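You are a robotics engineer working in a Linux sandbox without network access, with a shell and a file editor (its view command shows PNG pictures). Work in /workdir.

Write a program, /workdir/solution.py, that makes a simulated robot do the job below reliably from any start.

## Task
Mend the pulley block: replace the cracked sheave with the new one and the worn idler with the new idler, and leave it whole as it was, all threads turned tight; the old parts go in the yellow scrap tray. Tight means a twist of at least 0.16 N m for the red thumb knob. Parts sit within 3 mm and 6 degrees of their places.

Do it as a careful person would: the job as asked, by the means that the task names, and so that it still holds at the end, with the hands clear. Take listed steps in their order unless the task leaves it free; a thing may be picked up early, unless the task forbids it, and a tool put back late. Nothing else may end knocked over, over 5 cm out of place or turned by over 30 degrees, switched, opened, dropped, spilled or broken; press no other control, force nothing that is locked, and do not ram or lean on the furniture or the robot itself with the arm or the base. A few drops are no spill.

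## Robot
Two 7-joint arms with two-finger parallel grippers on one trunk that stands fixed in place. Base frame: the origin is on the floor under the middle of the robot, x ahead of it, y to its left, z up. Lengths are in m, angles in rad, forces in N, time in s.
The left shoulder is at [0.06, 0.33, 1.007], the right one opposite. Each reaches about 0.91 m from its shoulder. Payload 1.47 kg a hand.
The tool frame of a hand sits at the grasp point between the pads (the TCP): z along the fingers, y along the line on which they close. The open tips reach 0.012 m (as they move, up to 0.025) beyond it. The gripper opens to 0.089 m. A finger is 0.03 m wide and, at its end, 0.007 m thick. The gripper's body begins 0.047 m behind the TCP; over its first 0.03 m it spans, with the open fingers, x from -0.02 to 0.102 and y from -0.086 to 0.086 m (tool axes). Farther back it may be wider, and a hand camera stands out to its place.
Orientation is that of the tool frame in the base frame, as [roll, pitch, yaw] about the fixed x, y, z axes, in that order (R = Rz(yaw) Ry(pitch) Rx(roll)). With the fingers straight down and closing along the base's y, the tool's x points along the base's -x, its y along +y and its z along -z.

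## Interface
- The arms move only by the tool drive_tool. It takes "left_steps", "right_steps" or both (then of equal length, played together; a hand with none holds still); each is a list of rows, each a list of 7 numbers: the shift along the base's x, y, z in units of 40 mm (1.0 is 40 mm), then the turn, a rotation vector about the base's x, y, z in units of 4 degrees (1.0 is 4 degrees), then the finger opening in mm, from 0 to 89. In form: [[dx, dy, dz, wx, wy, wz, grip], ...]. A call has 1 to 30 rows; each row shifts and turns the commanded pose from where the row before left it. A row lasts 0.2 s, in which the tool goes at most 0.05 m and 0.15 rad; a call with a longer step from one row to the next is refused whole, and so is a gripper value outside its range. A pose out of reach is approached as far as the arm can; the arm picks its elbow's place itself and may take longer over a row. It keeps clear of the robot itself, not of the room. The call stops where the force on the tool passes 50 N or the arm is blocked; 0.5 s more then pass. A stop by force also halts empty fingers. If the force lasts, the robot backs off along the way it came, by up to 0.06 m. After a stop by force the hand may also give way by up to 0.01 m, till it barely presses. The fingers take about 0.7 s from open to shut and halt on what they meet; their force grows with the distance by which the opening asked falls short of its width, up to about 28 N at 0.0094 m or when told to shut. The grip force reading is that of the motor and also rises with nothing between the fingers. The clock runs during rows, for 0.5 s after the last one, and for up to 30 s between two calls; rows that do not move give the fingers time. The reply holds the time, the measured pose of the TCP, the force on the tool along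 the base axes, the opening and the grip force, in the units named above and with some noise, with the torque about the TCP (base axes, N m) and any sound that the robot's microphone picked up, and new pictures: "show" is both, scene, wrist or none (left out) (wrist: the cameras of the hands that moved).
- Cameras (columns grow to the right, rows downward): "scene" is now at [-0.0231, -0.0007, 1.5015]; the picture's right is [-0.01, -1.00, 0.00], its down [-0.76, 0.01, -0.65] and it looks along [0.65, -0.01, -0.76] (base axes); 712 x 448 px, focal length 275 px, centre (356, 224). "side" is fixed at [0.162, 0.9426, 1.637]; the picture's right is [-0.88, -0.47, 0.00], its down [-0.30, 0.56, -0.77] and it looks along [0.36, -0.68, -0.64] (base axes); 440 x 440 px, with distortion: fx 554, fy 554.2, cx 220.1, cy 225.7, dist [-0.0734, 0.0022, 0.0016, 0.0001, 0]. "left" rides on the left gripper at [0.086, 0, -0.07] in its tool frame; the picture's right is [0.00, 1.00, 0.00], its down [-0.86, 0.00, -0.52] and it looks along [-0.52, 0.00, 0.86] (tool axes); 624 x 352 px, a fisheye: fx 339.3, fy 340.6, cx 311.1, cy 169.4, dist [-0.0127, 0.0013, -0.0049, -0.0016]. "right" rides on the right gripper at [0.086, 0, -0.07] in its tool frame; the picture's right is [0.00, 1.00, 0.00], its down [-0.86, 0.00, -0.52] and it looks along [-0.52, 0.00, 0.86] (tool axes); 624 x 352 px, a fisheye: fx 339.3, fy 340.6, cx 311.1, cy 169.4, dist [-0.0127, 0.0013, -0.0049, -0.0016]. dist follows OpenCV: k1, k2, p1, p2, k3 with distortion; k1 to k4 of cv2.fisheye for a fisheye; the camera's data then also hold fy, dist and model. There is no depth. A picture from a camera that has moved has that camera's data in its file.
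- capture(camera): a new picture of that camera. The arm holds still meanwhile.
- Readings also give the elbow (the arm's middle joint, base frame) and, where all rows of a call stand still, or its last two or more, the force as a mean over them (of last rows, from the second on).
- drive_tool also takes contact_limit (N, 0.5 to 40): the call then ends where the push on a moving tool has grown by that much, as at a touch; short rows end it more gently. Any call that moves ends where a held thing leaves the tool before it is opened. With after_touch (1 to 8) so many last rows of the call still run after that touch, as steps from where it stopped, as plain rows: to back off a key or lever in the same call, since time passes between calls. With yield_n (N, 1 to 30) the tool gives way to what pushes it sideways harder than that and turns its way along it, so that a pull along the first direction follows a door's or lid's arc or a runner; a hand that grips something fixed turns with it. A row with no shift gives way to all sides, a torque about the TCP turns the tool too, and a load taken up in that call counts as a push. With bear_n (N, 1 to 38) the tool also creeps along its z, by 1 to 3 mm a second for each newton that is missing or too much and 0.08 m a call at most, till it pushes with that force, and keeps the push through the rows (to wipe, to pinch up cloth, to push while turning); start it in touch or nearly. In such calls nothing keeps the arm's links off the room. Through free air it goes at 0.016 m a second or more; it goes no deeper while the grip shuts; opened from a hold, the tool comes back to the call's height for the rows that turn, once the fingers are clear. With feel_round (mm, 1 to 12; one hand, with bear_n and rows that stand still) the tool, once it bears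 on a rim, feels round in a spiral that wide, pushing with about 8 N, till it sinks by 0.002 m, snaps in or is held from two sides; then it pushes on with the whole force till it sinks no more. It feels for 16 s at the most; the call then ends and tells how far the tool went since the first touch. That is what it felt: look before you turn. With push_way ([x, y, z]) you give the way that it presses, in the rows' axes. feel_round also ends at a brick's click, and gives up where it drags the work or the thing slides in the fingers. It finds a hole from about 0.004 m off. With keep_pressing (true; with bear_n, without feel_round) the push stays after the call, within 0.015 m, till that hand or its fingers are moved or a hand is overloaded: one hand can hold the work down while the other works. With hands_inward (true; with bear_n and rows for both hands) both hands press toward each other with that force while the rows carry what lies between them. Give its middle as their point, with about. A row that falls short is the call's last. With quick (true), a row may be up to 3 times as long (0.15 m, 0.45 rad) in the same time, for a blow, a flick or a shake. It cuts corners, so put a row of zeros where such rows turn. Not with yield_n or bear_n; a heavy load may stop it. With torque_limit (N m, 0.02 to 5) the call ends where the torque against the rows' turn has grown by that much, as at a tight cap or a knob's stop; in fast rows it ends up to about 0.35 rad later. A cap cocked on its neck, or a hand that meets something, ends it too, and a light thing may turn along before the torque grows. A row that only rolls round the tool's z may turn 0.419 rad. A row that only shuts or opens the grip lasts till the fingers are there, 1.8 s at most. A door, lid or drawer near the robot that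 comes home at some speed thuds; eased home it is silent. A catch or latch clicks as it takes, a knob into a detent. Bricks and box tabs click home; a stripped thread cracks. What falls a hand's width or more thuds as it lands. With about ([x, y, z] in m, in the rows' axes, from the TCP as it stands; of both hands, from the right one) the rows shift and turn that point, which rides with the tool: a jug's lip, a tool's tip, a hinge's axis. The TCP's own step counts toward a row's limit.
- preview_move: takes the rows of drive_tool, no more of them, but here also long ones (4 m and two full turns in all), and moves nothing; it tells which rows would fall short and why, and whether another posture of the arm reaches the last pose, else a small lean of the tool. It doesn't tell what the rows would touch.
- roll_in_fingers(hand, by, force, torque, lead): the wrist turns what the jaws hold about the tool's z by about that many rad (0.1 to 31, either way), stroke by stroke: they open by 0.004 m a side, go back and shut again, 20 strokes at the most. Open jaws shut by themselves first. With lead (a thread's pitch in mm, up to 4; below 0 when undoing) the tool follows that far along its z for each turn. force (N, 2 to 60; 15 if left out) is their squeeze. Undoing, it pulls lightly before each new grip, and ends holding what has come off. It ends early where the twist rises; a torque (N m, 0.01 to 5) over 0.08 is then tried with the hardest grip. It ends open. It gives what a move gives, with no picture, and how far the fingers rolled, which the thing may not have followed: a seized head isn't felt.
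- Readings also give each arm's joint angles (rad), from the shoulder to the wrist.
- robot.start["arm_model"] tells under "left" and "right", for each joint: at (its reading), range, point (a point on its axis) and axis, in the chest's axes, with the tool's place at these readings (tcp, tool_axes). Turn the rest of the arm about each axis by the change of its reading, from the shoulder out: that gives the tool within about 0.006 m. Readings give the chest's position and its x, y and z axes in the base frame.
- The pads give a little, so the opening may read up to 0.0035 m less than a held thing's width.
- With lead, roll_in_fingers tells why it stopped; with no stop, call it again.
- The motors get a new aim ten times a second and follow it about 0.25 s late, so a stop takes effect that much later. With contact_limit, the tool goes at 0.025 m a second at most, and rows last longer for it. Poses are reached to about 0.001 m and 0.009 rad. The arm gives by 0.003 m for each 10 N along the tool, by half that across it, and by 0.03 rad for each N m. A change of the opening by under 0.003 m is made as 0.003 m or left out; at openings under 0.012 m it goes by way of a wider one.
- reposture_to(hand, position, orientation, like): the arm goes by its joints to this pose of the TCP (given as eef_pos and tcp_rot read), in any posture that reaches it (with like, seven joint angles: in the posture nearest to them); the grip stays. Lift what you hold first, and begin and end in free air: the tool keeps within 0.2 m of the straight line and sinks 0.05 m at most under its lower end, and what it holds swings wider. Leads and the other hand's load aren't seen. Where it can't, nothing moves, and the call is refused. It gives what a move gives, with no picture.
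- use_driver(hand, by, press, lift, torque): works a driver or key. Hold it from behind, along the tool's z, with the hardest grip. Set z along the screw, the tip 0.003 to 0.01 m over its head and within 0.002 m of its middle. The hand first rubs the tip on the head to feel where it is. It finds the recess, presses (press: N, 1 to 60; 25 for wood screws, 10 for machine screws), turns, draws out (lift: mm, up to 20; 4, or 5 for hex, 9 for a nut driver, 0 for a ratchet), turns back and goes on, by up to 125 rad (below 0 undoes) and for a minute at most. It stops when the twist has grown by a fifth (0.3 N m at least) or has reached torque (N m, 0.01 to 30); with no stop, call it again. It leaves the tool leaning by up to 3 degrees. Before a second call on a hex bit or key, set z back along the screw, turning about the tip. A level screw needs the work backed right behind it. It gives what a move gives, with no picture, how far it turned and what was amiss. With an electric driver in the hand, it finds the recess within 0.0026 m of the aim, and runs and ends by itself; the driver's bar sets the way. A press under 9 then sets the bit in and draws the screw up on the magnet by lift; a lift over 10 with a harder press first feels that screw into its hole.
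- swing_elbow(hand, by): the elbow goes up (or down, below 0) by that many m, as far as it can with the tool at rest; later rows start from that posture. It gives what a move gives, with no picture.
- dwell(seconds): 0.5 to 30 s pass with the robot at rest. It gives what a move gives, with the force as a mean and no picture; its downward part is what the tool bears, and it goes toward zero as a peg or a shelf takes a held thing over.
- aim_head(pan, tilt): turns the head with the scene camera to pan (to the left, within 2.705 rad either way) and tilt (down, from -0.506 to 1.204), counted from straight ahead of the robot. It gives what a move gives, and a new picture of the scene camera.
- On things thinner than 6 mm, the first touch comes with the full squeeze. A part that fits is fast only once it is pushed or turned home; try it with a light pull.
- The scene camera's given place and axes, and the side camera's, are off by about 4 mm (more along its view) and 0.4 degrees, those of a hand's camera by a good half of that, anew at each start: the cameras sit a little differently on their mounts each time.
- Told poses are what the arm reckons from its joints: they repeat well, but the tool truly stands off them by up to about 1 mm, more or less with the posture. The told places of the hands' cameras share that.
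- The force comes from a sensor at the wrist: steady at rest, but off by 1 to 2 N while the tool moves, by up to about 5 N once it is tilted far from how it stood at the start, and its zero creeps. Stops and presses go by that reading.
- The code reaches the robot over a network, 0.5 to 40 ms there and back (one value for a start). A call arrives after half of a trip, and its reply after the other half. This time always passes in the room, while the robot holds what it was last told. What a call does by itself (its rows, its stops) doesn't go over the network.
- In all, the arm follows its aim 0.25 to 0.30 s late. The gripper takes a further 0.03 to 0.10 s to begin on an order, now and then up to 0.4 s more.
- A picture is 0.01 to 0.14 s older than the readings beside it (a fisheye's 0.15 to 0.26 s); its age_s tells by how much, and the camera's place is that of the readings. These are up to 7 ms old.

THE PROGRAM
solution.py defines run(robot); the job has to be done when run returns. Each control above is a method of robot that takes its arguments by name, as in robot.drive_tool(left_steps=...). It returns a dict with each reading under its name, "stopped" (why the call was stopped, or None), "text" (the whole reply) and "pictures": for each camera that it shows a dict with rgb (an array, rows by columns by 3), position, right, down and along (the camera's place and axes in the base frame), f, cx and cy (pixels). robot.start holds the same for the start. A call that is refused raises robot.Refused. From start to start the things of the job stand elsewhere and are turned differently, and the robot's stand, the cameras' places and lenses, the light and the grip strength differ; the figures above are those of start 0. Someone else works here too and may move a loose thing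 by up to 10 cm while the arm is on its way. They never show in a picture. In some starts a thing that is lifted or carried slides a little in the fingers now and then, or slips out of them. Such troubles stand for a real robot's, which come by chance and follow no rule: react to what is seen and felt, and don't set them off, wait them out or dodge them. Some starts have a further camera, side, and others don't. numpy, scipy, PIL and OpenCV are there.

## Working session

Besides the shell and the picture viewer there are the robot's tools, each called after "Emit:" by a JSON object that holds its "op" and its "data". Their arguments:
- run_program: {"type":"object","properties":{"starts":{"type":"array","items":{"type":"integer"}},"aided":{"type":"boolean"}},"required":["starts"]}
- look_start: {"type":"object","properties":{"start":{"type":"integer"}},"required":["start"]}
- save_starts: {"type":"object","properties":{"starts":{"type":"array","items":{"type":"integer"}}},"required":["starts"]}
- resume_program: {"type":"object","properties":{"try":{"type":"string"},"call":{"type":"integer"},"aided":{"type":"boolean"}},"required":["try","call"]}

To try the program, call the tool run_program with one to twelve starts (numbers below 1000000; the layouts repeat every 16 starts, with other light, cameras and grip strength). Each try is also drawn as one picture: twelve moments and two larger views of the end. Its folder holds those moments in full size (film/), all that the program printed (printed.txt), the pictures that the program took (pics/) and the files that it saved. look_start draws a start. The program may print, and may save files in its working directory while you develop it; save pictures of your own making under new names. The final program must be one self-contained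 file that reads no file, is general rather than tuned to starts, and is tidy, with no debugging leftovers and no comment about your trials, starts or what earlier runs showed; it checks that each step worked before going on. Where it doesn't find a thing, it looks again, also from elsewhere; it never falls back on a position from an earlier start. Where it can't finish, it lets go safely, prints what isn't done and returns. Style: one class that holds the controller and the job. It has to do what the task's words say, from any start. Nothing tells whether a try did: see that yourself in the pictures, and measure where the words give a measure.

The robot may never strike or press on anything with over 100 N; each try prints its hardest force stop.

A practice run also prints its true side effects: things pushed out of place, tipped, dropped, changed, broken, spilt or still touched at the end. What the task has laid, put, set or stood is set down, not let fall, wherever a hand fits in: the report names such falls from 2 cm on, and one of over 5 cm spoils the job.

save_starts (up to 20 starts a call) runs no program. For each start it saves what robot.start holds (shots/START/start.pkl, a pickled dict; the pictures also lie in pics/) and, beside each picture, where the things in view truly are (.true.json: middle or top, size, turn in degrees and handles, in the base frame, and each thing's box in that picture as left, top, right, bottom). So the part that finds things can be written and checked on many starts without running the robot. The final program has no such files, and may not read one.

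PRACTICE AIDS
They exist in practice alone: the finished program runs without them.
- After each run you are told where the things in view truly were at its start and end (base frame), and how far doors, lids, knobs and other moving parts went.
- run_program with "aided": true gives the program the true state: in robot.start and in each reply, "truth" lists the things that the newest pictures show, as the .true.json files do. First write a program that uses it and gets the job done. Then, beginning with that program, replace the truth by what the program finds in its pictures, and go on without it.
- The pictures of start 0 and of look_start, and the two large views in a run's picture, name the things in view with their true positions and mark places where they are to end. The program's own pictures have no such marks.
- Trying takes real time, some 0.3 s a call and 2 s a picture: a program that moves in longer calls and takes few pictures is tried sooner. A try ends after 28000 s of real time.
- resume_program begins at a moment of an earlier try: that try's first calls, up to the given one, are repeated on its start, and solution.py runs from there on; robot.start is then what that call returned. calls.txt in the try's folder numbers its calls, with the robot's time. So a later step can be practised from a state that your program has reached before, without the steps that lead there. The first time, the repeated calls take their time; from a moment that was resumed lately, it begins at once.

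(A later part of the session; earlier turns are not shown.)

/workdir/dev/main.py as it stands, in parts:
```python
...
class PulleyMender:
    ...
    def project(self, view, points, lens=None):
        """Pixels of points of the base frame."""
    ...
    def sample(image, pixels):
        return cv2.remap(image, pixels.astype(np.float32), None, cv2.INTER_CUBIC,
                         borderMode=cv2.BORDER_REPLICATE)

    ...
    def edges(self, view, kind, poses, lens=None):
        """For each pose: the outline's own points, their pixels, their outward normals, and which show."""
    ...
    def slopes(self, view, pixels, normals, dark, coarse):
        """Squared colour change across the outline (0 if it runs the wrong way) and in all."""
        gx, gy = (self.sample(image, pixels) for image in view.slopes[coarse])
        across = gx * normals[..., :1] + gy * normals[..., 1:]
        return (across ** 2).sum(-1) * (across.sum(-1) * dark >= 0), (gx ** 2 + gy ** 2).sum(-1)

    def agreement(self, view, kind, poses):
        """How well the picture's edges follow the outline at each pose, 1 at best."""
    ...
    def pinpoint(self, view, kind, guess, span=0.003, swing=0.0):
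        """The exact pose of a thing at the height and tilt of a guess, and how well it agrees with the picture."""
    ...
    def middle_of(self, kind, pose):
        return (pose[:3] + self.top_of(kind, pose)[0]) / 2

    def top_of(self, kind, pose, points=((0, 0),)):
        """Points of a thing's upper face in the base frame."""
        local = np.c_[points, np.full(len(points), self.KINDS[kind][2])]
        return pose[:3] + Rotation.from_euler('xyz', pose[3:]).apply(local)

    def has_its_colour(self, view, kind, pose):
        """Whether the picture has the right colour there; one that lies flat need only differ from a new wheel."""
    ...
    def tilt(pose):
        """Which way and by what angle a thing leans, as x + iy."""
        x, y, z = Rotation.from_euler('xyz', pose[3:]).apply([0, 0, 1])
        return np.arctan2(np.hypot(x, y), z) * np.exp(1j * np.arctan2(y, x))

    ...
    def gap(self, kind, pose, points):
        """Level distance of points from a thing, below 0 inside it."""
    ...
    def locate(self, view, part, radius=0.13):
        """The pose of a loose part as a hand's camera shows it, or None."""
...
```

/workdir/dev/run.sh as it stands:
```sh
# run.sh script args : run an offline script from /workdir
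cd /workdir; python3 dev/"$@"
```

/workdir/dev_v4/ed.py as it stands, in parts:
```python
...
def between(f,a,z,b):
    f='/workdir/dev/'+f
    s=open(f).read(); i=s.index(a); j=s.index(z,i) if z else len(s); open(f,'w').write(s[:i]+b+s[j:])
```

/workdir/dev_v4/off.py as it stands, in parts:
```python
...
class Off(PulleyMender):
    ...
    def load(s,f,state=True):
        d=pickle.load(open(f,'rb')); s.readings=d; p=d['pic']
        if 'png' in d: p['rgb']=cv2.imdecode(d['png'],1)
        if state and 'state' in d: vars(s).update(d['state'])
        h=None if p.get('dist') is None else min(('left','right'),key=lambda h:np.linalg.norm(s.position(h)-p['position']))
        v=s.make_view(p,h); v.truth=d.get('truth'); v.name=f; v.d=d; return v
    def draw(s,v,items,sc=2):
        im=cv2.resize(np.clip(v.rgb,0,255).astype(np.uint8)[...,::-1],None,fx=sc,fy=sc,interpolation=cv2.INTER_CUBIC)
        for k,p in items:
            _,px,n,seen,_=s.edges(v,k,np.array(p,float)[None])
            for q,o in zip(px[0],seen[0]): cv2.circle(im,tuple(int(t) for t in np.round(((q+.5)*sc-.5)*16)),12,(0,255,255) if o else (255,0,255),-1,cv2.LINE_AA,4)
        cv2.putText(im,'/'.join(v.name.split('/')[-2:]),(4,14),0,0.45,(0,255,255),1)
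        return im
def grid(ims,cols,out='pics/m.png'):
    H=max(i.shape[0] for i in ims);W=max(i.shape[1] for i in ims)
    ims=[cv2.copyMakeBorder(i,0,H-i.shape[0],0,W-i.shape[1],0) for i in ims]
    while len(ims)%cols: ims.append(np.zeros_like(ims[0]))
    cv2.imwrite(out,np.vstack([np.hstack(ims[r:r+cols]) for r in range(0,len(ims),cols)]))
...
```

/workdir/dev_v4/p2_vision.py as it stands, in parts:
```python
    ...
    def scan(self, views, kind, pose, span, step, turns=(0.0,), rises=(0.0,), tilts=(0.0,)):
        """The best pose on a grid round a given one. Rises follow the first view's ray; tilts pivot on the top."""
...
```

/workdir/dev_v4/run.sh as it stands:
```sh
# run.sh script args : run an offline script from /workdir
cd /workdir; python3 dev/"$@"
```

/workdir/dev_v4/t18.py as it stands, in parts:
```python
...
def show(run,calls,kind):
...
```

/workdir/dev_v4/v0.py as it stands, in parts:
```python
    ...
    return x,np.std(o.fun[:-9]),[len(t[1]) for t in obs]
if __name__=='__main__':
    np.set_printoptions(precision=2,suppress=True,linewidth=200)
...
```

View /workdir/pics/m.png

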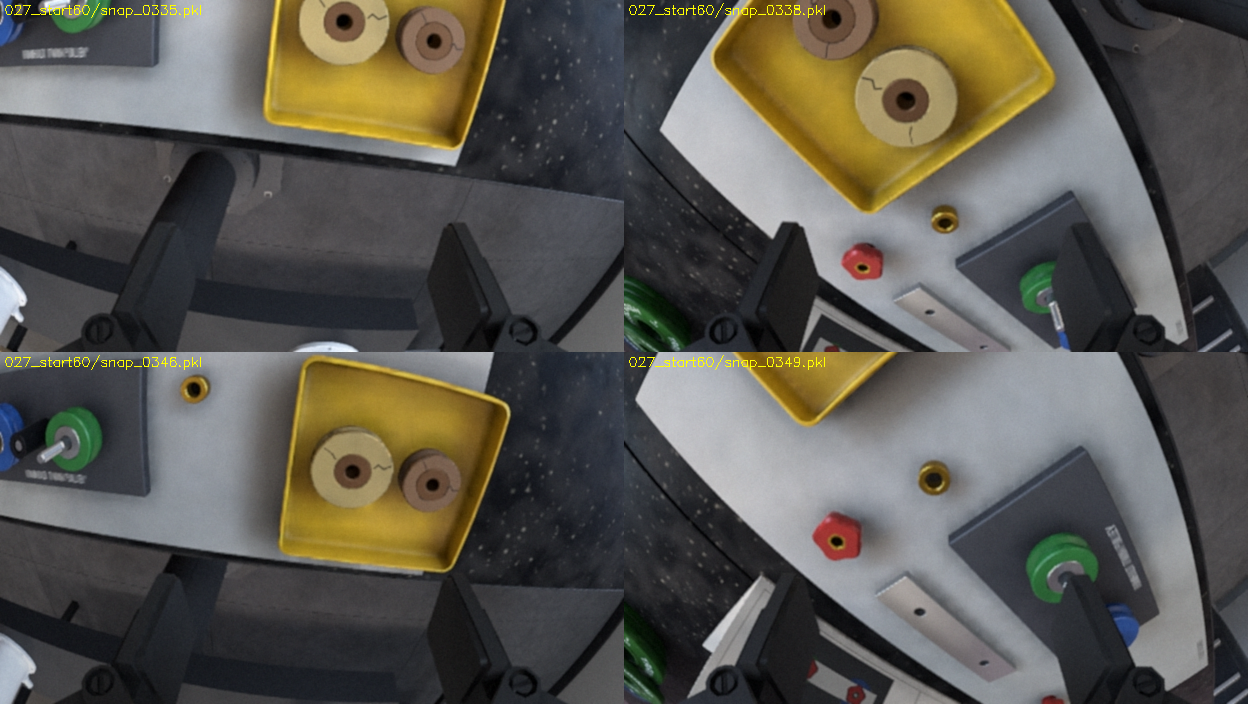

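```bash
cd /workdir; sed -n 364,371p runs/027_start60/log.txt | cut -c1-150; sed -n 60,181p dev/p2_vision.py; cat dev/p3_find.py
```

```text
== transfer old idler tray t383
  pick old idler tray t383
  > plan_pick right lean 0.0 yaw -100 open 0.059 cost 0.57 direct True
    #258 t385 r n8 d[ 10.3 182.8  -0.3] w-0 g59 -> [570.5 -76.7 900.6] F [0.5 0.3 0.3] Tz 0.0 W59.2 J [ 0.4  0.4  0.1 -0.9] 
    #259 look right pick
  > locate spacer at [ 497.1 -247.3  758.7] rpy[32.7  5.1  0. ] score 0.67
  > plan_pick right lean 0.0 yaw -100 open 0.059 cost 0.57 direct True
    #260 t387 r n3 d[-0.2 -0.5 -0.1] w-0 g59 -> [570.5 -76.8 900.6] F [0.5 0.4 0.3] Tz 0.0 W59.2 J [ 0.4  0.4  0.1 -0.9] 
            turn = np.arange(count) * 2 * np.pi / count
            return [[radius * c, y + radius * s, c, s, top, top if foot is None else foot, dark]
                    for c, s in zip(np.cos(turn), np.sin(turn))]

        def frame(top, foot, dark, pitch, inset=0.0):
            return [row for sign in (1, -1) for row in (
                [[sign * (a - inset), y, sign, 0, top, foot, dark] for y in np.arange(0.007 - b, b - 0.005, pitch)]
                + [[x, sign * (b - inset), 0, sign, top, foot, dark] for x in np.arange(0.007 - a, a - 0.005, pitch)])]

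        a, b, height, _ = self.KINDS[kind]
        if kind == 'board':
            rows = frame(height, 0.0, -1, 0.02)
        elif kind in ('plate', 'block'):
            rows = frame(height - 0.0006, 0.0035, 1, 0.004, inset=0.00035)
            if kind == 'block':
                for side in (1, -1):
                    rows += ring(0.0044, self.KNOB_TOP - 0.0006, dark=1, y=side * self.PIN_OFFSET)
        elif kind == 'tray':
            rows = frame(height, height, 0, 0.008)
        elif kind == 'bar':
            rows = frame(height, height, 0, 0.008)
            rows += ring(0.0048, height, y=self.PIN_OFFSET) + ring(0.0048, height, y=-self.PIN_OFFSET)
        elif kind == 'knob':
            turn = np.arange(40) * 2 * np.pi / 40
            rim = (0.0158 + 0.0014 * np.cos(5 * turn)) * np.exp(1j * turn)
            normal = -1j * (np.roll(rim, -1) - np.roll(rim, 1))
            normal /= abs(normal)
            rows = [[p.real, p.imag, n.real, n.imag, height - 0.001, 0.010, 0] for p, n in zip(rim, normal)]
            rows += ring(0.0044, height - 0.0006, dark=1)
        elif kind == 'spacer':
            rows = ring(a, height - 0.0005, 0.0005, count=36) + ring(0.0058, height)
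        else:
            rows = ring(a, height - 0.001, 0.001, count=48) + ring(0.013, height, count=36)
        return np.array(rows)

    def edges(self, view, kind, poses, lens=None):
        """For each pose: the outline's own points, their pixels, their outward normals, and which show."""
        rows = self.outline(kind)
        turn = Rotation.from_euler('xyz', poses[:, 3:]).as_matrix()
        eye = (view.place - poses[:, :3])[:, None] @ turn
        facing = ((eye[..., :2] - rows[:, :2]) * rows[:, 2:4]).sum(-1) > 0
        from_below = eye[..., 2] < 0
        heights = np.where(facing ^ from_below, rows[:, 5], rows[:, 4])
        heights[from_below & (rows[:, 4] == rows[:, 5])] = 0
        local = np.dstack([np.broadcast_to(rows[:, :2], (*facing.shape, 2)), heights])
        back = turn.transpose(0, 2, 1)
        points = local @ back + poses[:, None, :3]
        pixels = self.project(view, points, lens)
        along = self.project(view, points + 1e-4 * np.c_[-rows[:, 3], rows[:, 2]] @ back[:, :2], lens) - pixels
        normals = np.stack([-along[..., 1], along[..., 0]], -1) * np.where(from_below, -1, 1)[..., None]
        normals /= np.maximum(np.linalg.norm(normals, axis=-1, keepdims=True), 1e-12)
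        return local, pixels, normals, self.in_sight(view, points, pixels), rows[:, 6]

    def slopes(self, view, pixels, normals, dark, coarse):
        """Squared colour change across the outline (0 if it runs the wrong way) and in all."""
        gx, gy = (self.sample(image, pixels) for image in view.slopes[coarse])
        across = gx * normals[..., :1] + gy * normals[..., 1:]
        return (across ** 2).sum(-1) * (across.sum(-1) * dark >= 0), (gx ** 2 + gy ** 2).sum(-1)

    def agreement(self, view, kind, poses):
        """How well the picture's edges follow the outline at each pose, 1 at best."""
        scores = []
        for batch in np.array_split(poses, 1 + len(poses) // 2000):
            _, pixels, normals, seen, dark = self.edges(view, kind, batch)
            across, total = self.slopes(view, pixels, normals, dark, coarse=True)
            score = np.maximum(4 * across - 3 * total, 0) / (total + 20)
            scores.append((score * seen).sum(1) / np.maximum(seen.sum(1), 0.55 * seen.shape[1]))
        return np.concatenate(scores)

    def scan(self, views, kind, pose, span, step, turns=(0.0,), rises=(0.0,), tilts=(0.0,)):
        """The best pose on a grid round a given one. Rises follow the first view's ray; tilts pivot on the top."""
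        shifts = np.arange(-span, span + step / 2, step)
        changes = np.array(list(product(shifts, shifts, rises, tilts, tilts, turns)))
        poses = pose + changes
        up = np.array([0, 0, self.KINDS[kind][2]])
        sight = pose[:3] + up - views[0].place
        poses[:, :2] += changes[:, 2:3] * sight[:2] / sight[2]
        poses[:, :3] += Rotation.from_euler('xyz', pose[3:]).apply(up)
        poses[:, :3] -= Rotation.from_euler('xyz', poses[:, 3:]).apply(up)
        return poses[np.argmax(sum(self.agreement(view, kind, poses) for view in views))]

    def adjust(self, views, kind, pose, slack, reaches=(3.0, 1.5), calibrate=False):
        """Draw a pose (and, if asked, the camera) onto the edges; slack is how far each value may stray."""
        hand = views[0].hand
        lens = self.lens.get(hand, np.zeros(10))
        state = np.r_[pose, lens]
        prior = np.r_[pose, np.zeros(10)]
        slack = np.r_[slack, self.LENS_SLACK * calibrate]
        free = slack > 0
        for reach in reaches:
            matches = [self.nearest_edges(view, kind, state[:6], state[6:], reach) for view in views]

            def misfit(values):
                state[free] = values
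                turn = Rotation.from_euler('xyz', state[3:6]).as_matrix()
                gaps = np.concatenate([
                    ((self.project(view, local @ turn.T + state[:3], state[6:]) - pixels) * normals).sum(1)
                    for view, (local, pixels, normals) in zip(views, matches)])
                softened = np.sign(gaps) * np.sqrt(np.log1p((gaps * 4 / reach) ** 2))
                return np.r_[softened, (state - prior)[free] / slack[free]]

            state[free] = least_squares(misfit, state[free], x_scale=slack[free], max_nfev=25).x
        if calibrate:
            self.lens[hand] = state[6:]
        return state[:6]

    def nearest_edges(self, view, kind, pose, lens, reach):
        """The outline's points that have an edge within reach pixels, with the pixels of those edges."""
        local, pixels, normals, seen, dark = self.edges(view, kind, pose[None], lens)
        local, pixels, normals, seen = local[0], pixels[0], normals[0], seen[0]
        offsets = np.arange(-reach - 0.5, reach + 0.6, 0.25)
        line = pixels[:, None] + offsets[:, None] * normals[:, None]
        across, total = self.slopes(view, line, normals[:, None], dark[:, None], coarse=False)
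        across = cv2.GaussianBlur(across, (0, 1), 1.0)
        best = across.argmax(1)
        index = np.arange(len(best))
        peak = across[index, best]
        keep = seen & (best > 0) & (best < len(offsets) - 1) & (peak > 16) & (peak > 0.7 * total[index, best])
        before, after = (across[index, np.clip(best + i, 0, len(offsets) - 1)] for i in (-1, 1))
        shift = offsets[best] + 0.125 * (after - before) / np.maximum(2 * peak - before - after, 1e-6)
        return local[keep], (pixels + shift[:, None] * normals)[keep], normals[keep]

    # ------------------------------------------------------------------ finding things

    def colour_mask(self, rgb, colour):
        middle, spread, least, most = self.COLOURS[colour]
        hue, saturation, value = cv2.split(cv2.cvtColor(np.clip(rgb, 0, 255), cv2.COLOR_RGB2HSV))
        return (abs(self.wrap(hue - middle, 360)) < spread) & (saturation > least) & (saturation <= most) & (value > 20)

    def candidates(self, view, kind, centre, radius, count=5, fallen=False):
        """Likely poses within a radius at the height of centre, by edges and colour in a top view."""
        a, b, height, colour = self.KINDS[kind]
        colour = colour or (fallen and 'tan')
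        cell = 0.001 if view.hand else 0.0025
        half = int(1.5 * np.hypot(a, b) / cell)
        steps = cell * np.arange(-int(radius / cell) - half, int(radius / cell) + half + 1)
        x, y = np.meshgrid(steps, steps, indexing='ij')
        points = centre[:3] + np.dstack([x, y, np.full_like(x, height)])
        pixels = self.project(view, points)
        seen = self.in_sight(view, points, pixels)
        flat = self.sample(view.rgb, pixels)
        smooth = cv2.GaussianBlur(flat * (200 / max(np.percentile(view.rgb, 90), 1)), (0, 0), 0.8)
        slope = np.gradient(smooth, axis=0) + 1j * np.gradient(smooth, axis=1)
        field = seen * (slope ** 2).sum(-1) / ((abs(slope) ** 2).sum(-1) + 60)
        rows = self.outline(kind)
        best, best_turn = np.zeros(x.shape), np.zeros(x.shape)
        if (view.hand and not fallen) or not colour:
            for turn in np.arange(0, self.PERIODS.get(kind, 1e-6), 0.002 / b):
                rim, normal = ((rows[:, i] + 1j * rows[:, i + 1]) * np.exp(1j * turn) for i in (0, 2))
                stencil = np.zeros((2 * half + 1,) * 2, complex)
                np.add.at(stencil, tuple(np.round(part / cell).astype(int) + half for part in (rim.real, rim.imag)),
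                          normal ** 2 / len(rows))
                score = cv2.filter2D(field.real, -1, stencil.real) + cv2.filter2D(field.imag, -1, stencil.imag)
                best_turn[score > best] = turn
                best = np.maximum(best, score)
        if colour:
            distance = cell * np.hypot(*np.mgrid[-half:half + 1, -half:half + 1]) / a
            inside, outside = distance < 1, (distance > 1.5) & (distance < 2.1)
            mask = (self.colour_mask(flat, colour) & seen).astype(float)
            contrast = cv2.filter2D(mask, -1, inside / inside.sum() - outside / outside.sum())
            best = np.where(contrast > 0.08, best + 0.5 * contrast, 0)
        best[np.hypot(x, y) > radius] = 0
        found = []
        while len(found) < count and best.max() > 0.06:
            at = np.unravel_index(best.argmax(), best.shape)
            found.append(np.r_[centre[:3] + [x[at], y[at], 0], 0, 0, best_turn[at]])
            best[np.hypot(x - x[at], y - y[at]) < 1.5 * a] = 0
        return found

    def pinpoint(self, view, kind, guess, span=0.003, swing=0.0):
        """The exact pose of a thing at the height and tilt of a guess, and how well it agrees with the picture."""
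        turning = kind in self.PERIODS
        step = 0.0012 / self.KINDS[kind][1]
        turns = step * np.arange(-int(swing / step), int(swing / step) + 1) if turning else (0.0,)
        pose = self.scan([view], kind, guess, span, 0.001, turns)
        pose = self.adjust([view], kind, pose, [0.003, 0.003, 0, 0, 0, 0.1 * turning])
        return pose, self.agreement(view, kind, pose[None])[0]

    def free_fit(self, views, kind, pose):
        """The pose of a thing that may lie higher, lower or tilted, and how well it agrees with the pictures."""
        a, b = self.KINDS[kind][:2]
        pose = self.scan(views, kind, pose, 0.003, 0.001, rises=np.arange(-0.016, 0.078, 0.002))
        tilts = np.arange(-4, 5) * 0.0035 / max(b, 0.024)
        pose = self.scan(views, kind, pose, 0.003, 0.0015, rises=np.arange(-2, 3) * 0.004, tilts=tilts)
        pose = self.adjust(views, kind, pose, [0.005, 0.005, 0.005, 0.003 / a, 0.003 / b, 0.1 * (kind in self.PERIODS)])
        return pose, np.mean([self.agreement(view, kind, pose[None])[0] for view in views])

    def toppled_fit(self, views, kind, seen_at):
        """The pose of a thing that has fallen over where the first view shows a point, and its agreement."""
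        spins = np.arange(0, self.PERIODS.get(kind, 0.1), 0.21)
        lies = np.array([[spin, tilt, way, height] for (tilt, height), spin, way in
                         product(self.lies(kind), spins, np.arange(24) * np.pi / 12) if tilt < 3 or way == 0])
        turns = Rotation.from_euler('zxz', lies[:, :3])
        sight = seen_at - views[0].place
        middles = seen_at + np.outer(self.floor_under(seen_at) + lies[:, 3] - seen_at[2], sight / sight[2])
        feet = middles - turns.apply([0, 0, self.KINDS[kind][2] / 2])
        steps = 0.002 * np.arange(-4, 5) if self.KINDS[kind][0] < 0.02 else 0.0025 * np.arange(-6, 7)
        shifts = np.array([[x, y, 0, 0, 0, 0] for x, y in product(steps, steps)])
        poses = (np.c_[feet, turns.as_euler('xyz')][:, None] + shifts).reshape(-1, 6)
        scores = sum(self.colour_contrast(view, kind, poses) for view in views)
        likely = np.argsort(-scores)[:1500]
        scores = scores[likely] + sum(self.agreement(view, kind, poses[likely]) for view in views)
        pose = self.adjust(views, kind, poses[likely[scores.argmax()]], [0.003, 0.003, 0.001, 0.1, 0.1, 0.1])
        return pose, np.mean([self.agreement(view, kind, pose[None])[0] for view in views])

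    def colour_contrast(self, view, kind, poses):
        """For each pose, how much more of the thing's colour there is just inside its outline than just outside."""
        mask = self.colour_mask(view.rgb, self.KINDS[kind][3] or 'tan').astype(np.float32)
        mask = cv2.GaussianBlur(mask, (0, 0), 1.5)
        scores = []
        for batch in np.array_split(poses, 1 + len(poses) // 2000):
            _, pixels, normals, _, _ = self.edges(view, kind, batch)
            contrast = self.sample(mask, pixels - 3 * normals) - self.sample(mask, pixels + 3 * normals)
            scores.append(contrast[:, self.outline(kind)[:, 4] > self.outline(kind)[:, 5]].mean(1))
        return np.concatenate(scores)

    def floor_under(self, point):
        """The height of the plate, the tray's floor, the board or the table under a point."""
        floors = (('plate', self.plate, self.KINDS['plate'][2]), ('tray', self.tray.pose, self.TRAY_FLOOR),
                  ('board', self.board, 0.0))
        heights = [height for kind, pose, height in floors if self.gap(kind, pose, point) < 0]
        return self.plate[2] + max(heights, default=-self.BOARD_THICKNESS)

    def middle_of(self, kind, pose):
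        return (pose[:3] + self.top_of(kind, pose)[0]) / 2

    def top_of(self, kind, pose, points=((0, 0),)):
        """Points of a thing's upper face in the base frame."""
        local = np.c_[points, np.full(len(points), self.KINDS[kind][2])]
        return pose[:3] + Rotation.from_euler('xyz', pose[3:]).apply(local)

    def has_its_colour(self, view, kind, pose):
        """Whether the picture has the right colour there; one that lies flat need only differ from a new wheel."""
        a, _, _, colour = self.KINDS[kind]
        turn = np.arange(24) * np.pi / 12
        points = self.top_of(kind, pose, 0.78 * a * np.c_[np.cos(turn), np.sin(turn)])
        rgb = self.sample(view.rgb, self.project(view, points)[None])
        if colour or (self.lies(kind) and abs(self.tilt(pose)) > self.TOPPLED):
            return self.colour_mask(rgb, colour or 'tan').mean() > 0.25
        return (self.colour_mask(rgb, 'blue') | self.colour_mask(rgb, 'green')).mean() < 0.5

    def find_block(self, view):
        """The plate's pose from a pair of red knobs, whose known spacing also gives their height."""
        middle = np.mean(list(self.shoulder.values()), axis=0)
        spots = self.candidates(view, 'knob', middle + [0.5, 0, -0.18], 0.55, count=14)
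        best, best_score = None, 0.25
        for one, other in combinations(spots, 2):
            line = (one - other)[:2]
            scale = 2 * self.PIN_OFFSET / np.linalg.norm(line)
            if not 0.7 < scale < 1.4:
                continue
            ray = (one + other)[:3] / 2 + [0, 0, self.KINDS['knob'][2]] - view.place
            yaw = self.wrap(np.arctan2(-line[0], line[1]), np.pi)
            poses = np.array([
                [*(view.place + scale * depth * ray + [dx, dy, 0.005 - self.KNOB_TOP]), 0, 0, yaw + turn]
                for depth, dx, dy, turn in product(np.arange(0.92, 1.09, 0.02), (-0.005, 0, 0.005),
                                                   (-0.003, 0, 0.003), np.arange(-0.08, 0.09, 0.04))])
            scores = self.agreement(view, 'plate', poses)
            if scores.max() > best_score:
                best, best_score = poses[scores.argmax()], scores.max()
        return best if best is None else self.adjust([view], 'plate', best, [0.02, 0.02, 0.03, 0, 0, 0.1])

    def find_board(self, view, plate):
        """The pose of the board under the plate."""
        pose = self.scan([view], 'board', plate, 0.08, 0.008, (-0.06, -0.03, 0, 0.03, 0.06), (-0.02, 0, 0.02))
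        return self.adjust([view], 'board', pose, [0.03, 0.03, 0.03, 0, 0, 0.1], (5.0, 3.0, 1.5))
```

```bash
cd /workdir; cat > dev/t22.py <<'E'
from off import *
m=Off(); ims=[]
v=m.load('runs/027_start60/snap_0259.pkl')
p=[p for p in m.parts if p.kind=='spacer'][1]
print(p.pose*1e3, m.edges(v,'spacer',p.pose[None])[3].mean(), m.pinpoint(v,'spacer',p.pose,0.004,0.05))
r=m.locate(v,p)
ims.append(m.draw(v,[('spacer',p.pose),('spacer',r)],2))
grid(ims,1)
E
sh dev/run.sh t22.py
```

```text
[ 603.64 -169.48  772.5     0.      0.   -353.41] 0.9333333333333333 (array([ 0.6 , -0.17,  0.77,  0.  ,  0.  , -0.35]), np.float64(0.9509922140034501))
```

View /workdir/pics/m.png

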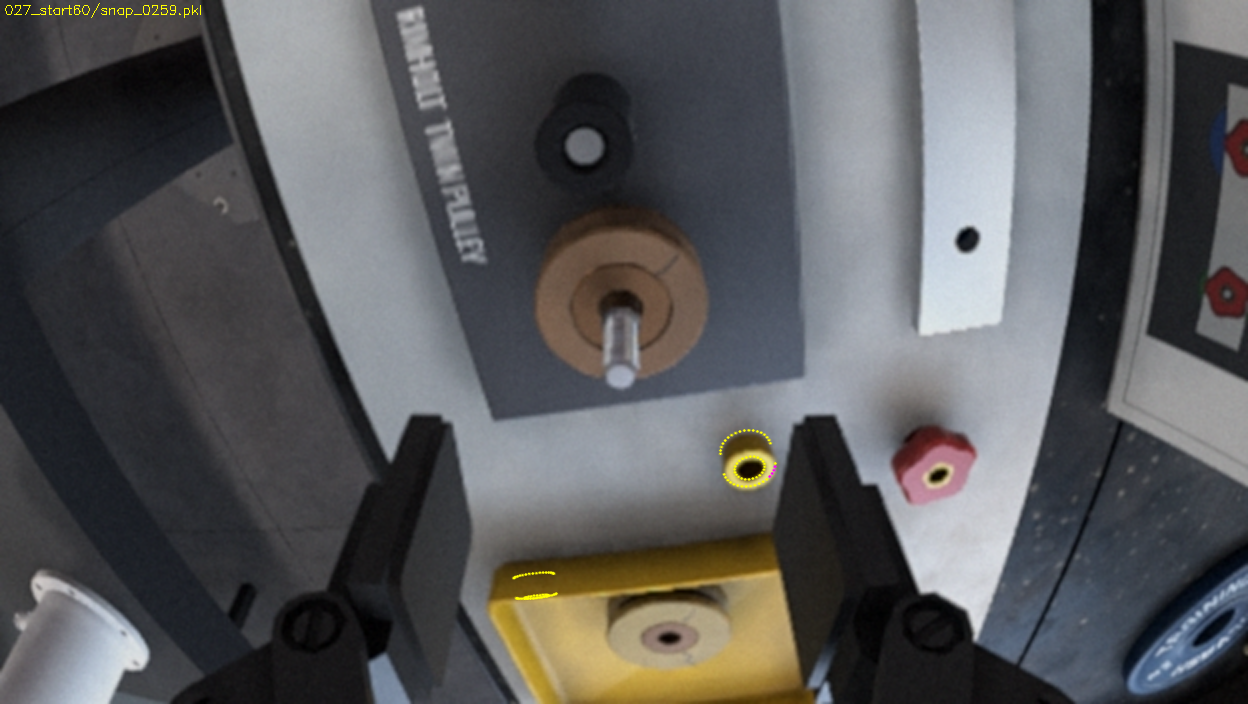

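```bash
cd /workdir; nproc; cat > dev/t23.py <<'E'
# colour of true upright spacers' tops, and all-round scores of true parts
from off import *
from multiprocessing import Pool
def allround(m,v,kind,pose):
    _,px,n,seen,dark=m.edges(v,kind,pose[None]); a,t=m.slopes(v,px,n,dark,True)
    sc=(np.maximum(4*a-3*t,0)/(t+20))[0]; n=n[0]; seen=seen[0]
    ang=np.arctan2(n[:,1],n[:,0]); out=[]
    for w in np.arange(8)*np.pi/8:
        wt=seen*np.cos(ang-w)**8
        out.append((sc*wt).sum()/max(wt.sum(),1e-9))
    return min(out)
def one(f):
    m=Off(); v=m.load(f); o=[]
    if not v.hand or not m.parts: return o
    for p in m.parts:
        if p.where=='loose' and p.sure and p.kind!='tray' and np.linalg.norm(p.pose[:2]-v.place[:2])<0.22 and m.edges(v,p.kind,p.pose[None])[3].mean()>0.75:
            pose,sc=m.pinpoint(v,p.kind,p.pose,0.004,0.63 if p.kind=='knob' else 0.05)
            a=m.KINDS[p.kind][0]; turn=np.arange(24)*np.pi/12
            rgb=m.sample(v.rgb,m.project(v,m.top_of(p.kind,pose,0.78*a*np.c_[np.cos(turn),np.sin(turn)]))[None])
            hsv=cv2.cvtColor(np.clip(rgb,0,255),cv2.COLOR_RGB2HSV)[0]
            o.append((f,p.kind,abs(m.tilt(pose)),sc,allround(m,v,p.kind,pose),m.has_its_colour(v,p.kind,pose),np.percentile(hsv[:,1],70),np.median(hsv[:,0]),np.median(hsv[:,2])))
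    return o
if __name__=='__main__':
    fs=sorted(glob.glob('runs/02[1-7]_*/snap_*.pkl')); print(len(fs))
    with Pool() as P: r=sum(P.map(one,fs,20),[])
    pickle.dump(r,open('/tmp/t23.pkl','wb'))
    for k in sorted({x[1] for x in r}):
        for lo,hi in ((0,0.05),(0.05,4)):
            q=[x for x in r if x[1]==k and x[3]>0.55 and lo<=x[2]<hi]
            if not q: continue
            A=np.array([x[3:] for x in q],float)
            print(k,'tilted' if lo else 'level',len(q),'score',np.percentile(A[:,0],[1,10,50]),'round',np.percentile(A[:,1],[0,1,5,50]),'colourfail',(A[:,2]==0).sum(),'sat',np.percentile(A[:,3],[0,1,5,50]),'hue',np.percentile(A[:,4],[0,1,50,99,100]))
E
time OMP_NUM_THREADS=1 sh dev/run.sh t23.py
```

```text
2
3571
bar level 408 score [0.75 0.83 0.95] round [0.53 0.64 0.72 0.93] colourfail 0 sat [0.   0.   0.01 0.06] hue [  6.93  10.69 180.   341.25 347.16]
bar tilted 2 score [0.66 0.68 0.76] round [0.5  0.51 0.52 0.66] colourfail 0 sat [0.03 0.03 0.03 0.04] hue [88.48 88.56 92.48 96.4  96.48]
knob level 1164 score [0.66 0.78 0.87] round [0.42 0.53 0.62 0.81] colourfail 63 sat [0.08 0.24 0.39 0.65] hue [  0.49   0.68   3.43 359.15 359.47]
knob tilted 8 score [0.67 0.69 0.85] round [0.56 0.57 0.57 0.8 ] colourfail 0 sat [0.53 0.54 0.55 0.66] hue [  0.84   0.86   9.7  355.41 355.51]
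new idler level 260 score [0.78 0.85 0.91] round [0.58 0.64 0.71 0.85] colourfail 6 sat [0.26 0.31 0.38 0.51] hue [102.77 113.51 129.82 175.54 181.39]
new sheave level 271 score [0.81 0.86 0.91] round [0.59 0.72 0.77 0.87] colourfail 2 sat [0.4  0.48 0.56 0.66] hue [218.24 218.56 220.51 224.92 226.13]
new sheave tilted 17 score [0.8  0.82 0.87] round [0.75 0.75 0.75 0.82] colourfail 0 sat [0.59 0.59 0.59 0.66] hue [219.66 219.69 220.28 221.43 221.48]
old sheave level 8 score [0.83 0.83 0.88] round [0.73 0.73 0.74 0.83] colourfail 0 sat [0.28 0.28 0.28 0.35] hue [43.99 44.04 47.9  55.19 55.4 ]
old sheave tilted 6 score [0.76 0.77 0.84] round [0.59 0.59 0.6  0.68] colourfail 2 sat [0.31 0.31 0.31 0.38] hue [35.21 35.24 48.18 55.82 55.83]
spacer level 683 score [0.7  0.78 0.87] round [0.43 0.49 0.61 0.79] colourfail 28 sat [0.02 0.32 0.53 0.72] hue [ 33.68  35.61  41.39  59.44 100.23]
real	1m45.976s
user	2m32.036s
sys	0m27.392s
```

```bash
cd /workdir; cat > dev/t24.py <<'E'
# false sightings: a phantom part is looked for in saved views
from off import *
from t23 import allround
from multiprocessing import Pool
import sys,random
def one(a):
    f,kind=a; m=Off(); v=m.load(f); o=[]
    if not v.hand or not m.parts or m.held or not all(p.sure for p in m.parts[:-1]): return o
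    ph=SimpleNamespace(kind=kind,where='loose',pose=np.r_[v.tcp[:2],m.plate[2],0,0,0],sure=False)
    t=time.time(); r=m.locate(v,ph,0.16)
    if r is None: return [(f,kind,None,time.time()-t)]
    return [(f,kind,r,m.agreement(v,kind,r[None])[0],allround(m,v,kind,r),m.gap('tray',m.tray.pose,r))]
if __name__=='__main__':
    fs=sorted(glob.glob('runs/02[5-7]_*/snap_*.pkl')); random.seed(1); random.shuffle(fs)
    jobs=[(f,'spacer') for f in fs[:400]]+[(f,k) for i,k in enumerate(('knob','old sheave','old idler','new sheave','new idler','bar')) for f in fs[400+100*i:500+100*i]]
    with Pool() as P: r=sum(P.map(one,jobs,5),[])
    pickle.dump(r,open(sys.argv[1],'wb'))
    for k in sorted({x[1] for x in r}):
        q=[x for x in r if x[1]==k]; bad=[x for x in q if x[2] is not None]
        print(k,len(q),'false',len(bad),'time',np.mean([x[3] for x in q if x[2] is None]))
        print('   ',' '.join('%.2f/%.2f%s'%(x[3],x[4],'T'*int(x[5]<0.03)) for x in sorted(bad,key=lambda x:-x[4])[:24]))
E
time OMP_NUM_THREADS=1 sh dev/run.sh t24.py /tmp/t24_old.pkl; python3 - <<'E'
import pickle,numpy as np
r=pickle.load(open('/tmp/t23.pkl','rb'))
for k in ('knob','spacer','new idler','new sheave'):
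    q=[x for x in r if x[1]==k and x[3]>0.55 and not x[5]]
    print(k,' '.join('%.2f/s%.2f/h%.0f/v%.0f'%(x[3],x[6],x[7],x[8]) for x in sorted(q,key=lambda x:x[6])[:14]))
E
```

```text
bar 35 false 17 time 10.499814748764038
    0.64/0.57 0.51/0.46 0.51/0.44 0.60/0.41 0.47/0.40 0.56/0.38 0.45/0.38 0.49/0.35 0.48/0.34 0.54/0.31T 0.47/0.28T 0.49/0.25 0.45/0.25T 0.46/0.22 0.44/0.22 0.45/0.01 0.46/0.01
knob 40 false 0 time 2.5578900992870333
    
new idler 35 false 0 time 0.8791888509477888
    
new sheave 36 false 0 time 0.8231576085090637
    
old idler 36 false 6 time 3.095534253120422
    0.53/0.45 0.58/0.28 0.60/0.27T 0.68/0.01 0.58/0.01T 0.54/0.01
old sheave 36 false 6 time 2.1980229457219442
    0.56/0.49 0.55/0.49 0.53/0.42 0.49/0.42 0.54/0.00T 0.71/0.00
spacer 142 false 68 time 0.9268278399029294
    0.62/0.59 0.62/0.58 0.60/0.56 0.60/0.55 0.59/0.53 0.57/0.52 0.58/0.52 0.61/0.52 0.58/0.51 0.57/0.51 0.57/0.51 0.58/0.50 0.55/0.50 0.53/0.49 0.57/0.49 0.60/0.49 0.54/0.49 0.54/0.48 0.54/0.47 0.65/0.47 0.60/0.46 0.58/0.46 0.58/0.46 0.62/0.45
knob 0.75/s0.08/h233/v255 0.84/s0.13/h316/v254 0.79/s0.14/h249/v252 0.81/s0.14/h274/v212 0.64/s0.16/h250/v248 0.66/s0.18/h272/v250 0.71/s0.18/h331/v202 0.59/s0.18/h323/v208 0.82/s0.19/h270/v193 0.80/s0.22/h309/v186 0.78/s0.23/h321/v216 0.71/s0.23/h298/v225 0.76/s0.25/h331/v173 0.77/s0.25/h324/v179
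spacer 0.91/s0.02/h60/v255 0.74/s0.03/h100/v239 0.90/s0.08/h60/v255 0.88/s0.12/h74/v238 0.80/s0.25/h44/v222 0.90/s0.25/h66/v219 0.90/s0.32/h57/v248 0.76/s0.32/h44/v195 0.84/s0.35/h46/v237 0.83/s0.37/h59/v236 0.94/s0.37/h60/v255 0.74/s0.38/h39/v233 0.92/s0.38/h52/v255 0.87/s0.41/h58/v236
new idler 0.85/s0.26/h181/v223 0.80/s0.27/h181/v218 0.86/s0.29/h170/v182 0.94/s0.32/h119/v151 0.87/s0.35/h176/v171 0.88/s0.35/h175/v162
new sheave 0.91/s0.40/h220/v202 0.90/s0.41/h220/v199
real	7m50.636s
user	14m44.520s
sys	0m34.253s
```

```bash
cd /workdir; cat > dev/t25.py <<'E'
from off import *
import sys
r=pickle.load(open(sys.argv[1],'rb')); m=Off(); ims=[]
q=[x for x in r if x[2] is not None and x[1] in sys.argv[2].split(',')]; q.sort(key=lambda x:-x[4])
for x in q[::int(sys.argv[3])][:40]:
    v=m.load(x[0]); im=m.draw(v,[(x[1],x[2])],2); c=m.project(v,m.middle_of(x[1],x[2]))*2
    R=int(max(45,1.3*np.abs(m.edges(v,x[1],x[2][None])[1][0]*2-c).max()))
    im=cv2.resize(cv2.getRectSubPix(im,(2*R,2*R),tuple(map(float,c))),(150,150),interpolation=cv2.INTER_AREA)
    cv2.putText(im,'%.2f/%.2f z%.0f t%.0f'%(x[3],x[4],(x[2][2]-m.plate[2])*1e3,np.degrees(abs(m.tilt(x[2])))),(2,12),0,0.4,(255,255,255),1); ims.append(im)
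grid(ims,8,sys.argv[4])
E
sh dev/run.sh t25.py /tmp/t24_old.pkl spacer 2 pics/a.png; sh dev/run.sh t25.py /tmp/t24_old.pkl 'bar,old idler,old sheave' 1 pics/b.png; python3 -c "
import cv2,numpy as np
cv2.imwrite('pics/m.png',np.vstack([cv2.imread('pics/a.png'),cv2.imread('pics/b.png')]))"
```

```text
(no output)
```

View /workdir/pics/m.png

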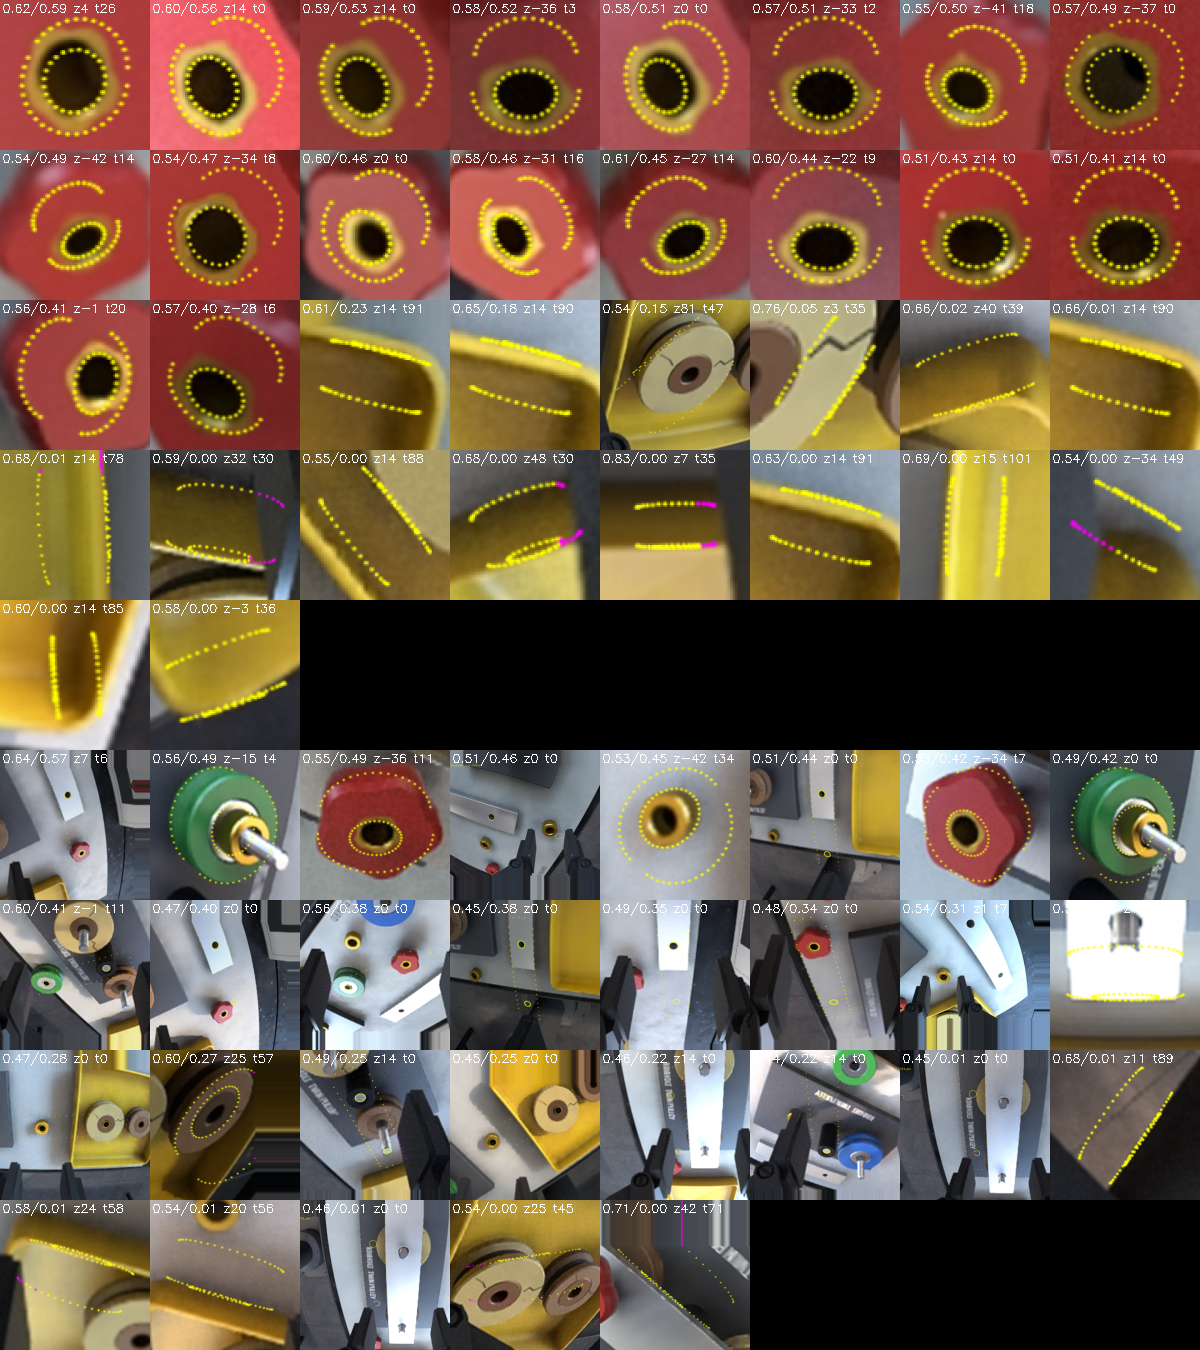

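```bash
cd /workdir; ls runs | sed 's/_start.*//' | uniq -c | tr '\n' ' '; cat > dev/t26.py <<'E'
# true sightings after drops: replay every search/approach look of the aided stress runs
from off import *
from t23 import allround
import re
from multiprocessing import Pool
def jobs():
    for lg in sorted(glob.glob('runs/0[12][0-9]_*/log.txt')):
        snap=None
        for l in open(lg):
            g=re.match(r'    #(\d+) look',l)
            if g: snap=lg[:-7]+'snap_%04d.pkl'%int(g[1])
            g=re.match(r'  > locate ([a-z ]+) at \[(.*?)\] rpy\[(.*?)\] ERR \[(.*?)\] tyaw \S+ tilt (\S+) score (\S+)',l)
            if g and g[1]!='tray' and os.path.exists(snap or ''):
                pose=np.r_[np.array(g[2].split(),float)/1e3,np.radians(np.array(g[3].split(),float))]
                err=np.array(g[4].split(),float)
                if float(g[6])<0.72 or float(g[5])>4: yield snap,g[1],pose,err,float(g[5]),float(g[6])
def one(j):
    m=Off(); v=m.load(j[0]); return j+(allround(m,v,j[1],j[2]),np.degrees(abs(m.tilt(j[2]))))
if __name__=='__main__':
    with Pool() as P: r=P.map(one,list(jobs()))
    pickle.dump(r,open('/tmp/t26.pkl','wb'))
    for k in sorted({x[1] for x in r}):
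        for name,f in (('right',lambda x:np.hypot(*x[3][:2])<14 and abs(x[4]-x[7])<25),('wrong',lambda x:not(np.hypot(*x[3][:2])<14 and abs(x[4]-x[7])<25))):
            q=sorted([x for x in r if x[1]==k and f(x)],key=lambda x:x[5])
            print(k,name,len(q),' '.join('%.2f/%.2f/t%.0f'%(x[5],x[6],x[7]) for x in q[:14]))
E
OMP_NUM_THREADS=1 sh dev/run.sh t26.py
```

```text
      1 002       1 003       1 004       1 005       1 006       1 007       1 008       1 009       4 010       4 011       4 012       6 013       1 014       1 015       9 016       1 017       1 018       1 019       8 020       8 021       8 022       1 023       1 024      12 025      12 026      12 027 bar right 6 0.61/0.29/t18 0.68/0.32/t0 0.85/0.84/t11 0.87/0.83/t12 0.88/0.86/t12 0.93/0.91/t11
bar wrong 33 0.47/0.01/t0 0.49/0.29/t12 0.54/0.39/t5 0.57/0.48/t4 0.58/0.36/t0 0.59/0.43/t5 0.61/0.42/t5 0.66/0.51/t5 0.67/0.53/t7 0.68/0.36/t0 0.69/0.41/t0 0.69/0.44/t0 0.75/0.57/t0 0.83/0.77/t0
knob right 83 0.50/0.35/t0 0.50/0.20/t46 0.50/0.22/t51 0.53/0.22/t50 0.53/0.01/t50 0.55/0.20/t51 0.55/0.43/t50 0.55/0.50/t91 0.56/0.52/t89 0.57/0.48/t0 0.57/0.41/t51 0.58/0.41/t50 0.59/0.38/t92 0.59/0.38/t46
knob wrong 7 0.52/0.35/t0 0.58/0.43/t0 0.70/0.65/t0 0.75/0.71/t14 0.82/0.71/t15 0.82/0.78/t20 0.91/0.87/t0
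new idler right 0 
new idler wrong 7 0.63/0.22/t0 0.75/0.69/t0 0.78/0.74/t0 0.81/0.76/t0 0.89/0.84/t0 0.90/0.85/t0 0.94/0.91/t0
new sheave right 16 0.56/0.16/t11 0.71/0.55/t0 0.75/0.66/t0 0.76/0.48/t15 0.76/0.64/t0 0.77/0.47/t15 0.82/0.72/t15 0.85/0.78/t17 0.85/0.77/t17 0.87/0.85/t17 0.87/0.80/t17 0.88/0.83/t17 0.88/0.83/t17 0.89/0.86/t17
new sheave wrong 0 
old idler right 4 0.64/0.58/t0 0.69/0.59/t0 0.69/0.62/t0 0.71/0.67/t0
old idler wrong 0 
old sheave right 13 0.59/0.55/t5 0.66/0.41/t7 0.68/0.44/t6 0.70/0.50/t88 0.70/0.17/t78 0.71/0.51/t6 0.76/0.61/t90 0.78/0.67/t90 0.83/0.64/t91 0.84/0.61/t89 0.85/0.69/t91 0.90/0.78/t55 0.92/0.83/t55
old sheave wrong 76 0.53/0.39/t88 0.54/0.00/t85 0.54/0.00/t87 0.55/0.06/t88 0.55/0.47/t89 0.55/0.00/t83 0.64/0.55/t37 0.64/0.01/t96 0.69/0.05/t86 0.70/0.01/t89 0.70/0.00/t93 0.70/0.04/t86 0.70/0.01/t86 0.70/0.00/t86
spacer right 4 0.51/0.30/t0 0.63/0.40/t89 0.69/0.60/t89 0.74/0.51/t88
spacer wrong 18 0.46/0.21/t0 0.53/0.36/t21 0.53/0.35/t0 0.54/0.00/t41 0.54/0.22/t44 0.54/0.22/t0 0.54/0.40/t22 0.54/0.37/t21 0.54/0.27/t21 0.55/0.00/t44 0.55/0.37/t17 0.55/0.47/t22 0.60/0.52/t11 0.60/0.51/t11
```

```bash
cd /workdir/dev; python3 - <<'E'
from ed import *
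between('p2_vision.py','    def agreement(self','    def scan(self','''    def point_scores(self, view, kind, poses):
        """For each pose: how well the picture's edges follow each outline point, the normals, and which points show."""
        _, pixels, normals, seen, dark = self.edges(view, kind, poses)
        across, total = self.slopes(view, pixels, normals, dark, coarse=True)
        return seen * np.maximum(4 * across - 3 * total, 0) / (total + 20), normals, seen

    def agreement(self, view, kind, poses):
        """How well the picture's edges follow the outline at each pose, 1 at best."""
        scores = []
        for batch in np.array_split(poses, 1 + len(poses) // 2000):
            score, _, seen = self.point_scores(view, kind, batch)
            scores.append(score.sum(1) / np.maximum(seen.sum(1), 0.55 * seen.shape[1]))
        return np.concatenate(scores)

    def plain_to_see(self, view, kind, pose):
        """Whether the picture's edges follow the outline closely and all round, not just along a straight edge."""
        score, normals, seen = (item[0] for item in self.point_scores(view, kind, pose[None]))
        ways = np.arange(8) * np.pi / 8
        weights = (normals @ [np.cos(ways), np.sin(ways)]) ** 8
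        all_round = (score @ weights / (seen @ weights + 1e-9)).min()
        return seen.mean() > 0.75 and score.sum() > 0.68 * seen.sum() and all_round > 0.4

''')
print(open('ed.py').read())
E
sed -n '/def point_scores/,/def scan/p' p2_vision.py | tail -8; grep -n 'examine\|self.search' p*.py
```

```text
def sub(f,a,b):
    f='/workdir/dev/'+f
    s=open(f).read(); assert s.count(a)==1,(f,a,s.count(a)); open(f,'w').write(s.replace(a,b))
def between(f,a,z,b):
    f='/workdir/dev/'+f
    s=open(f).read(); i=s.index(a); j=s.index(z,i) if z else len(s); open(f,'w').write(s[:i]+b+s[j:])

        """Whether the picture's edges follow the outline closely and all round, not just along a straight edge."""
        score, normals, seen = (item[0] for item in self.point_scores(view, kind, pose[None]))
        ways = np.arange(8) * np.pi / 8
        weights = (normals @ [np.cos(ways), np.sin(ways)]) ** 8
        all_round = (score @ weights / (seen @ weights + 1e-9)).min()
        return seen.mean() > 0.75 and score.sum() > 0.68 * seen.sum() and all_round > 0.4

    def scan(self, views, kind, pose, span, step, turns=(0.0,), rises=(0.0,), tilts=(0.0,)):
p5_look.py:171:    def examine(self, part, view):
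p6_hand.py:38:                self.examine(part, self.search(part, self.nearest_hand(part.pose)))
p8_job.py:26:            self.search(self.tray, self.nearest_hand(self.tray.pose))
p8_job.py:46:        self.examine(part, self.search(part, hand))
p8_job.py:72:            self.examine(part, self.search(part, self.nearest_hand(part.pose)))
```

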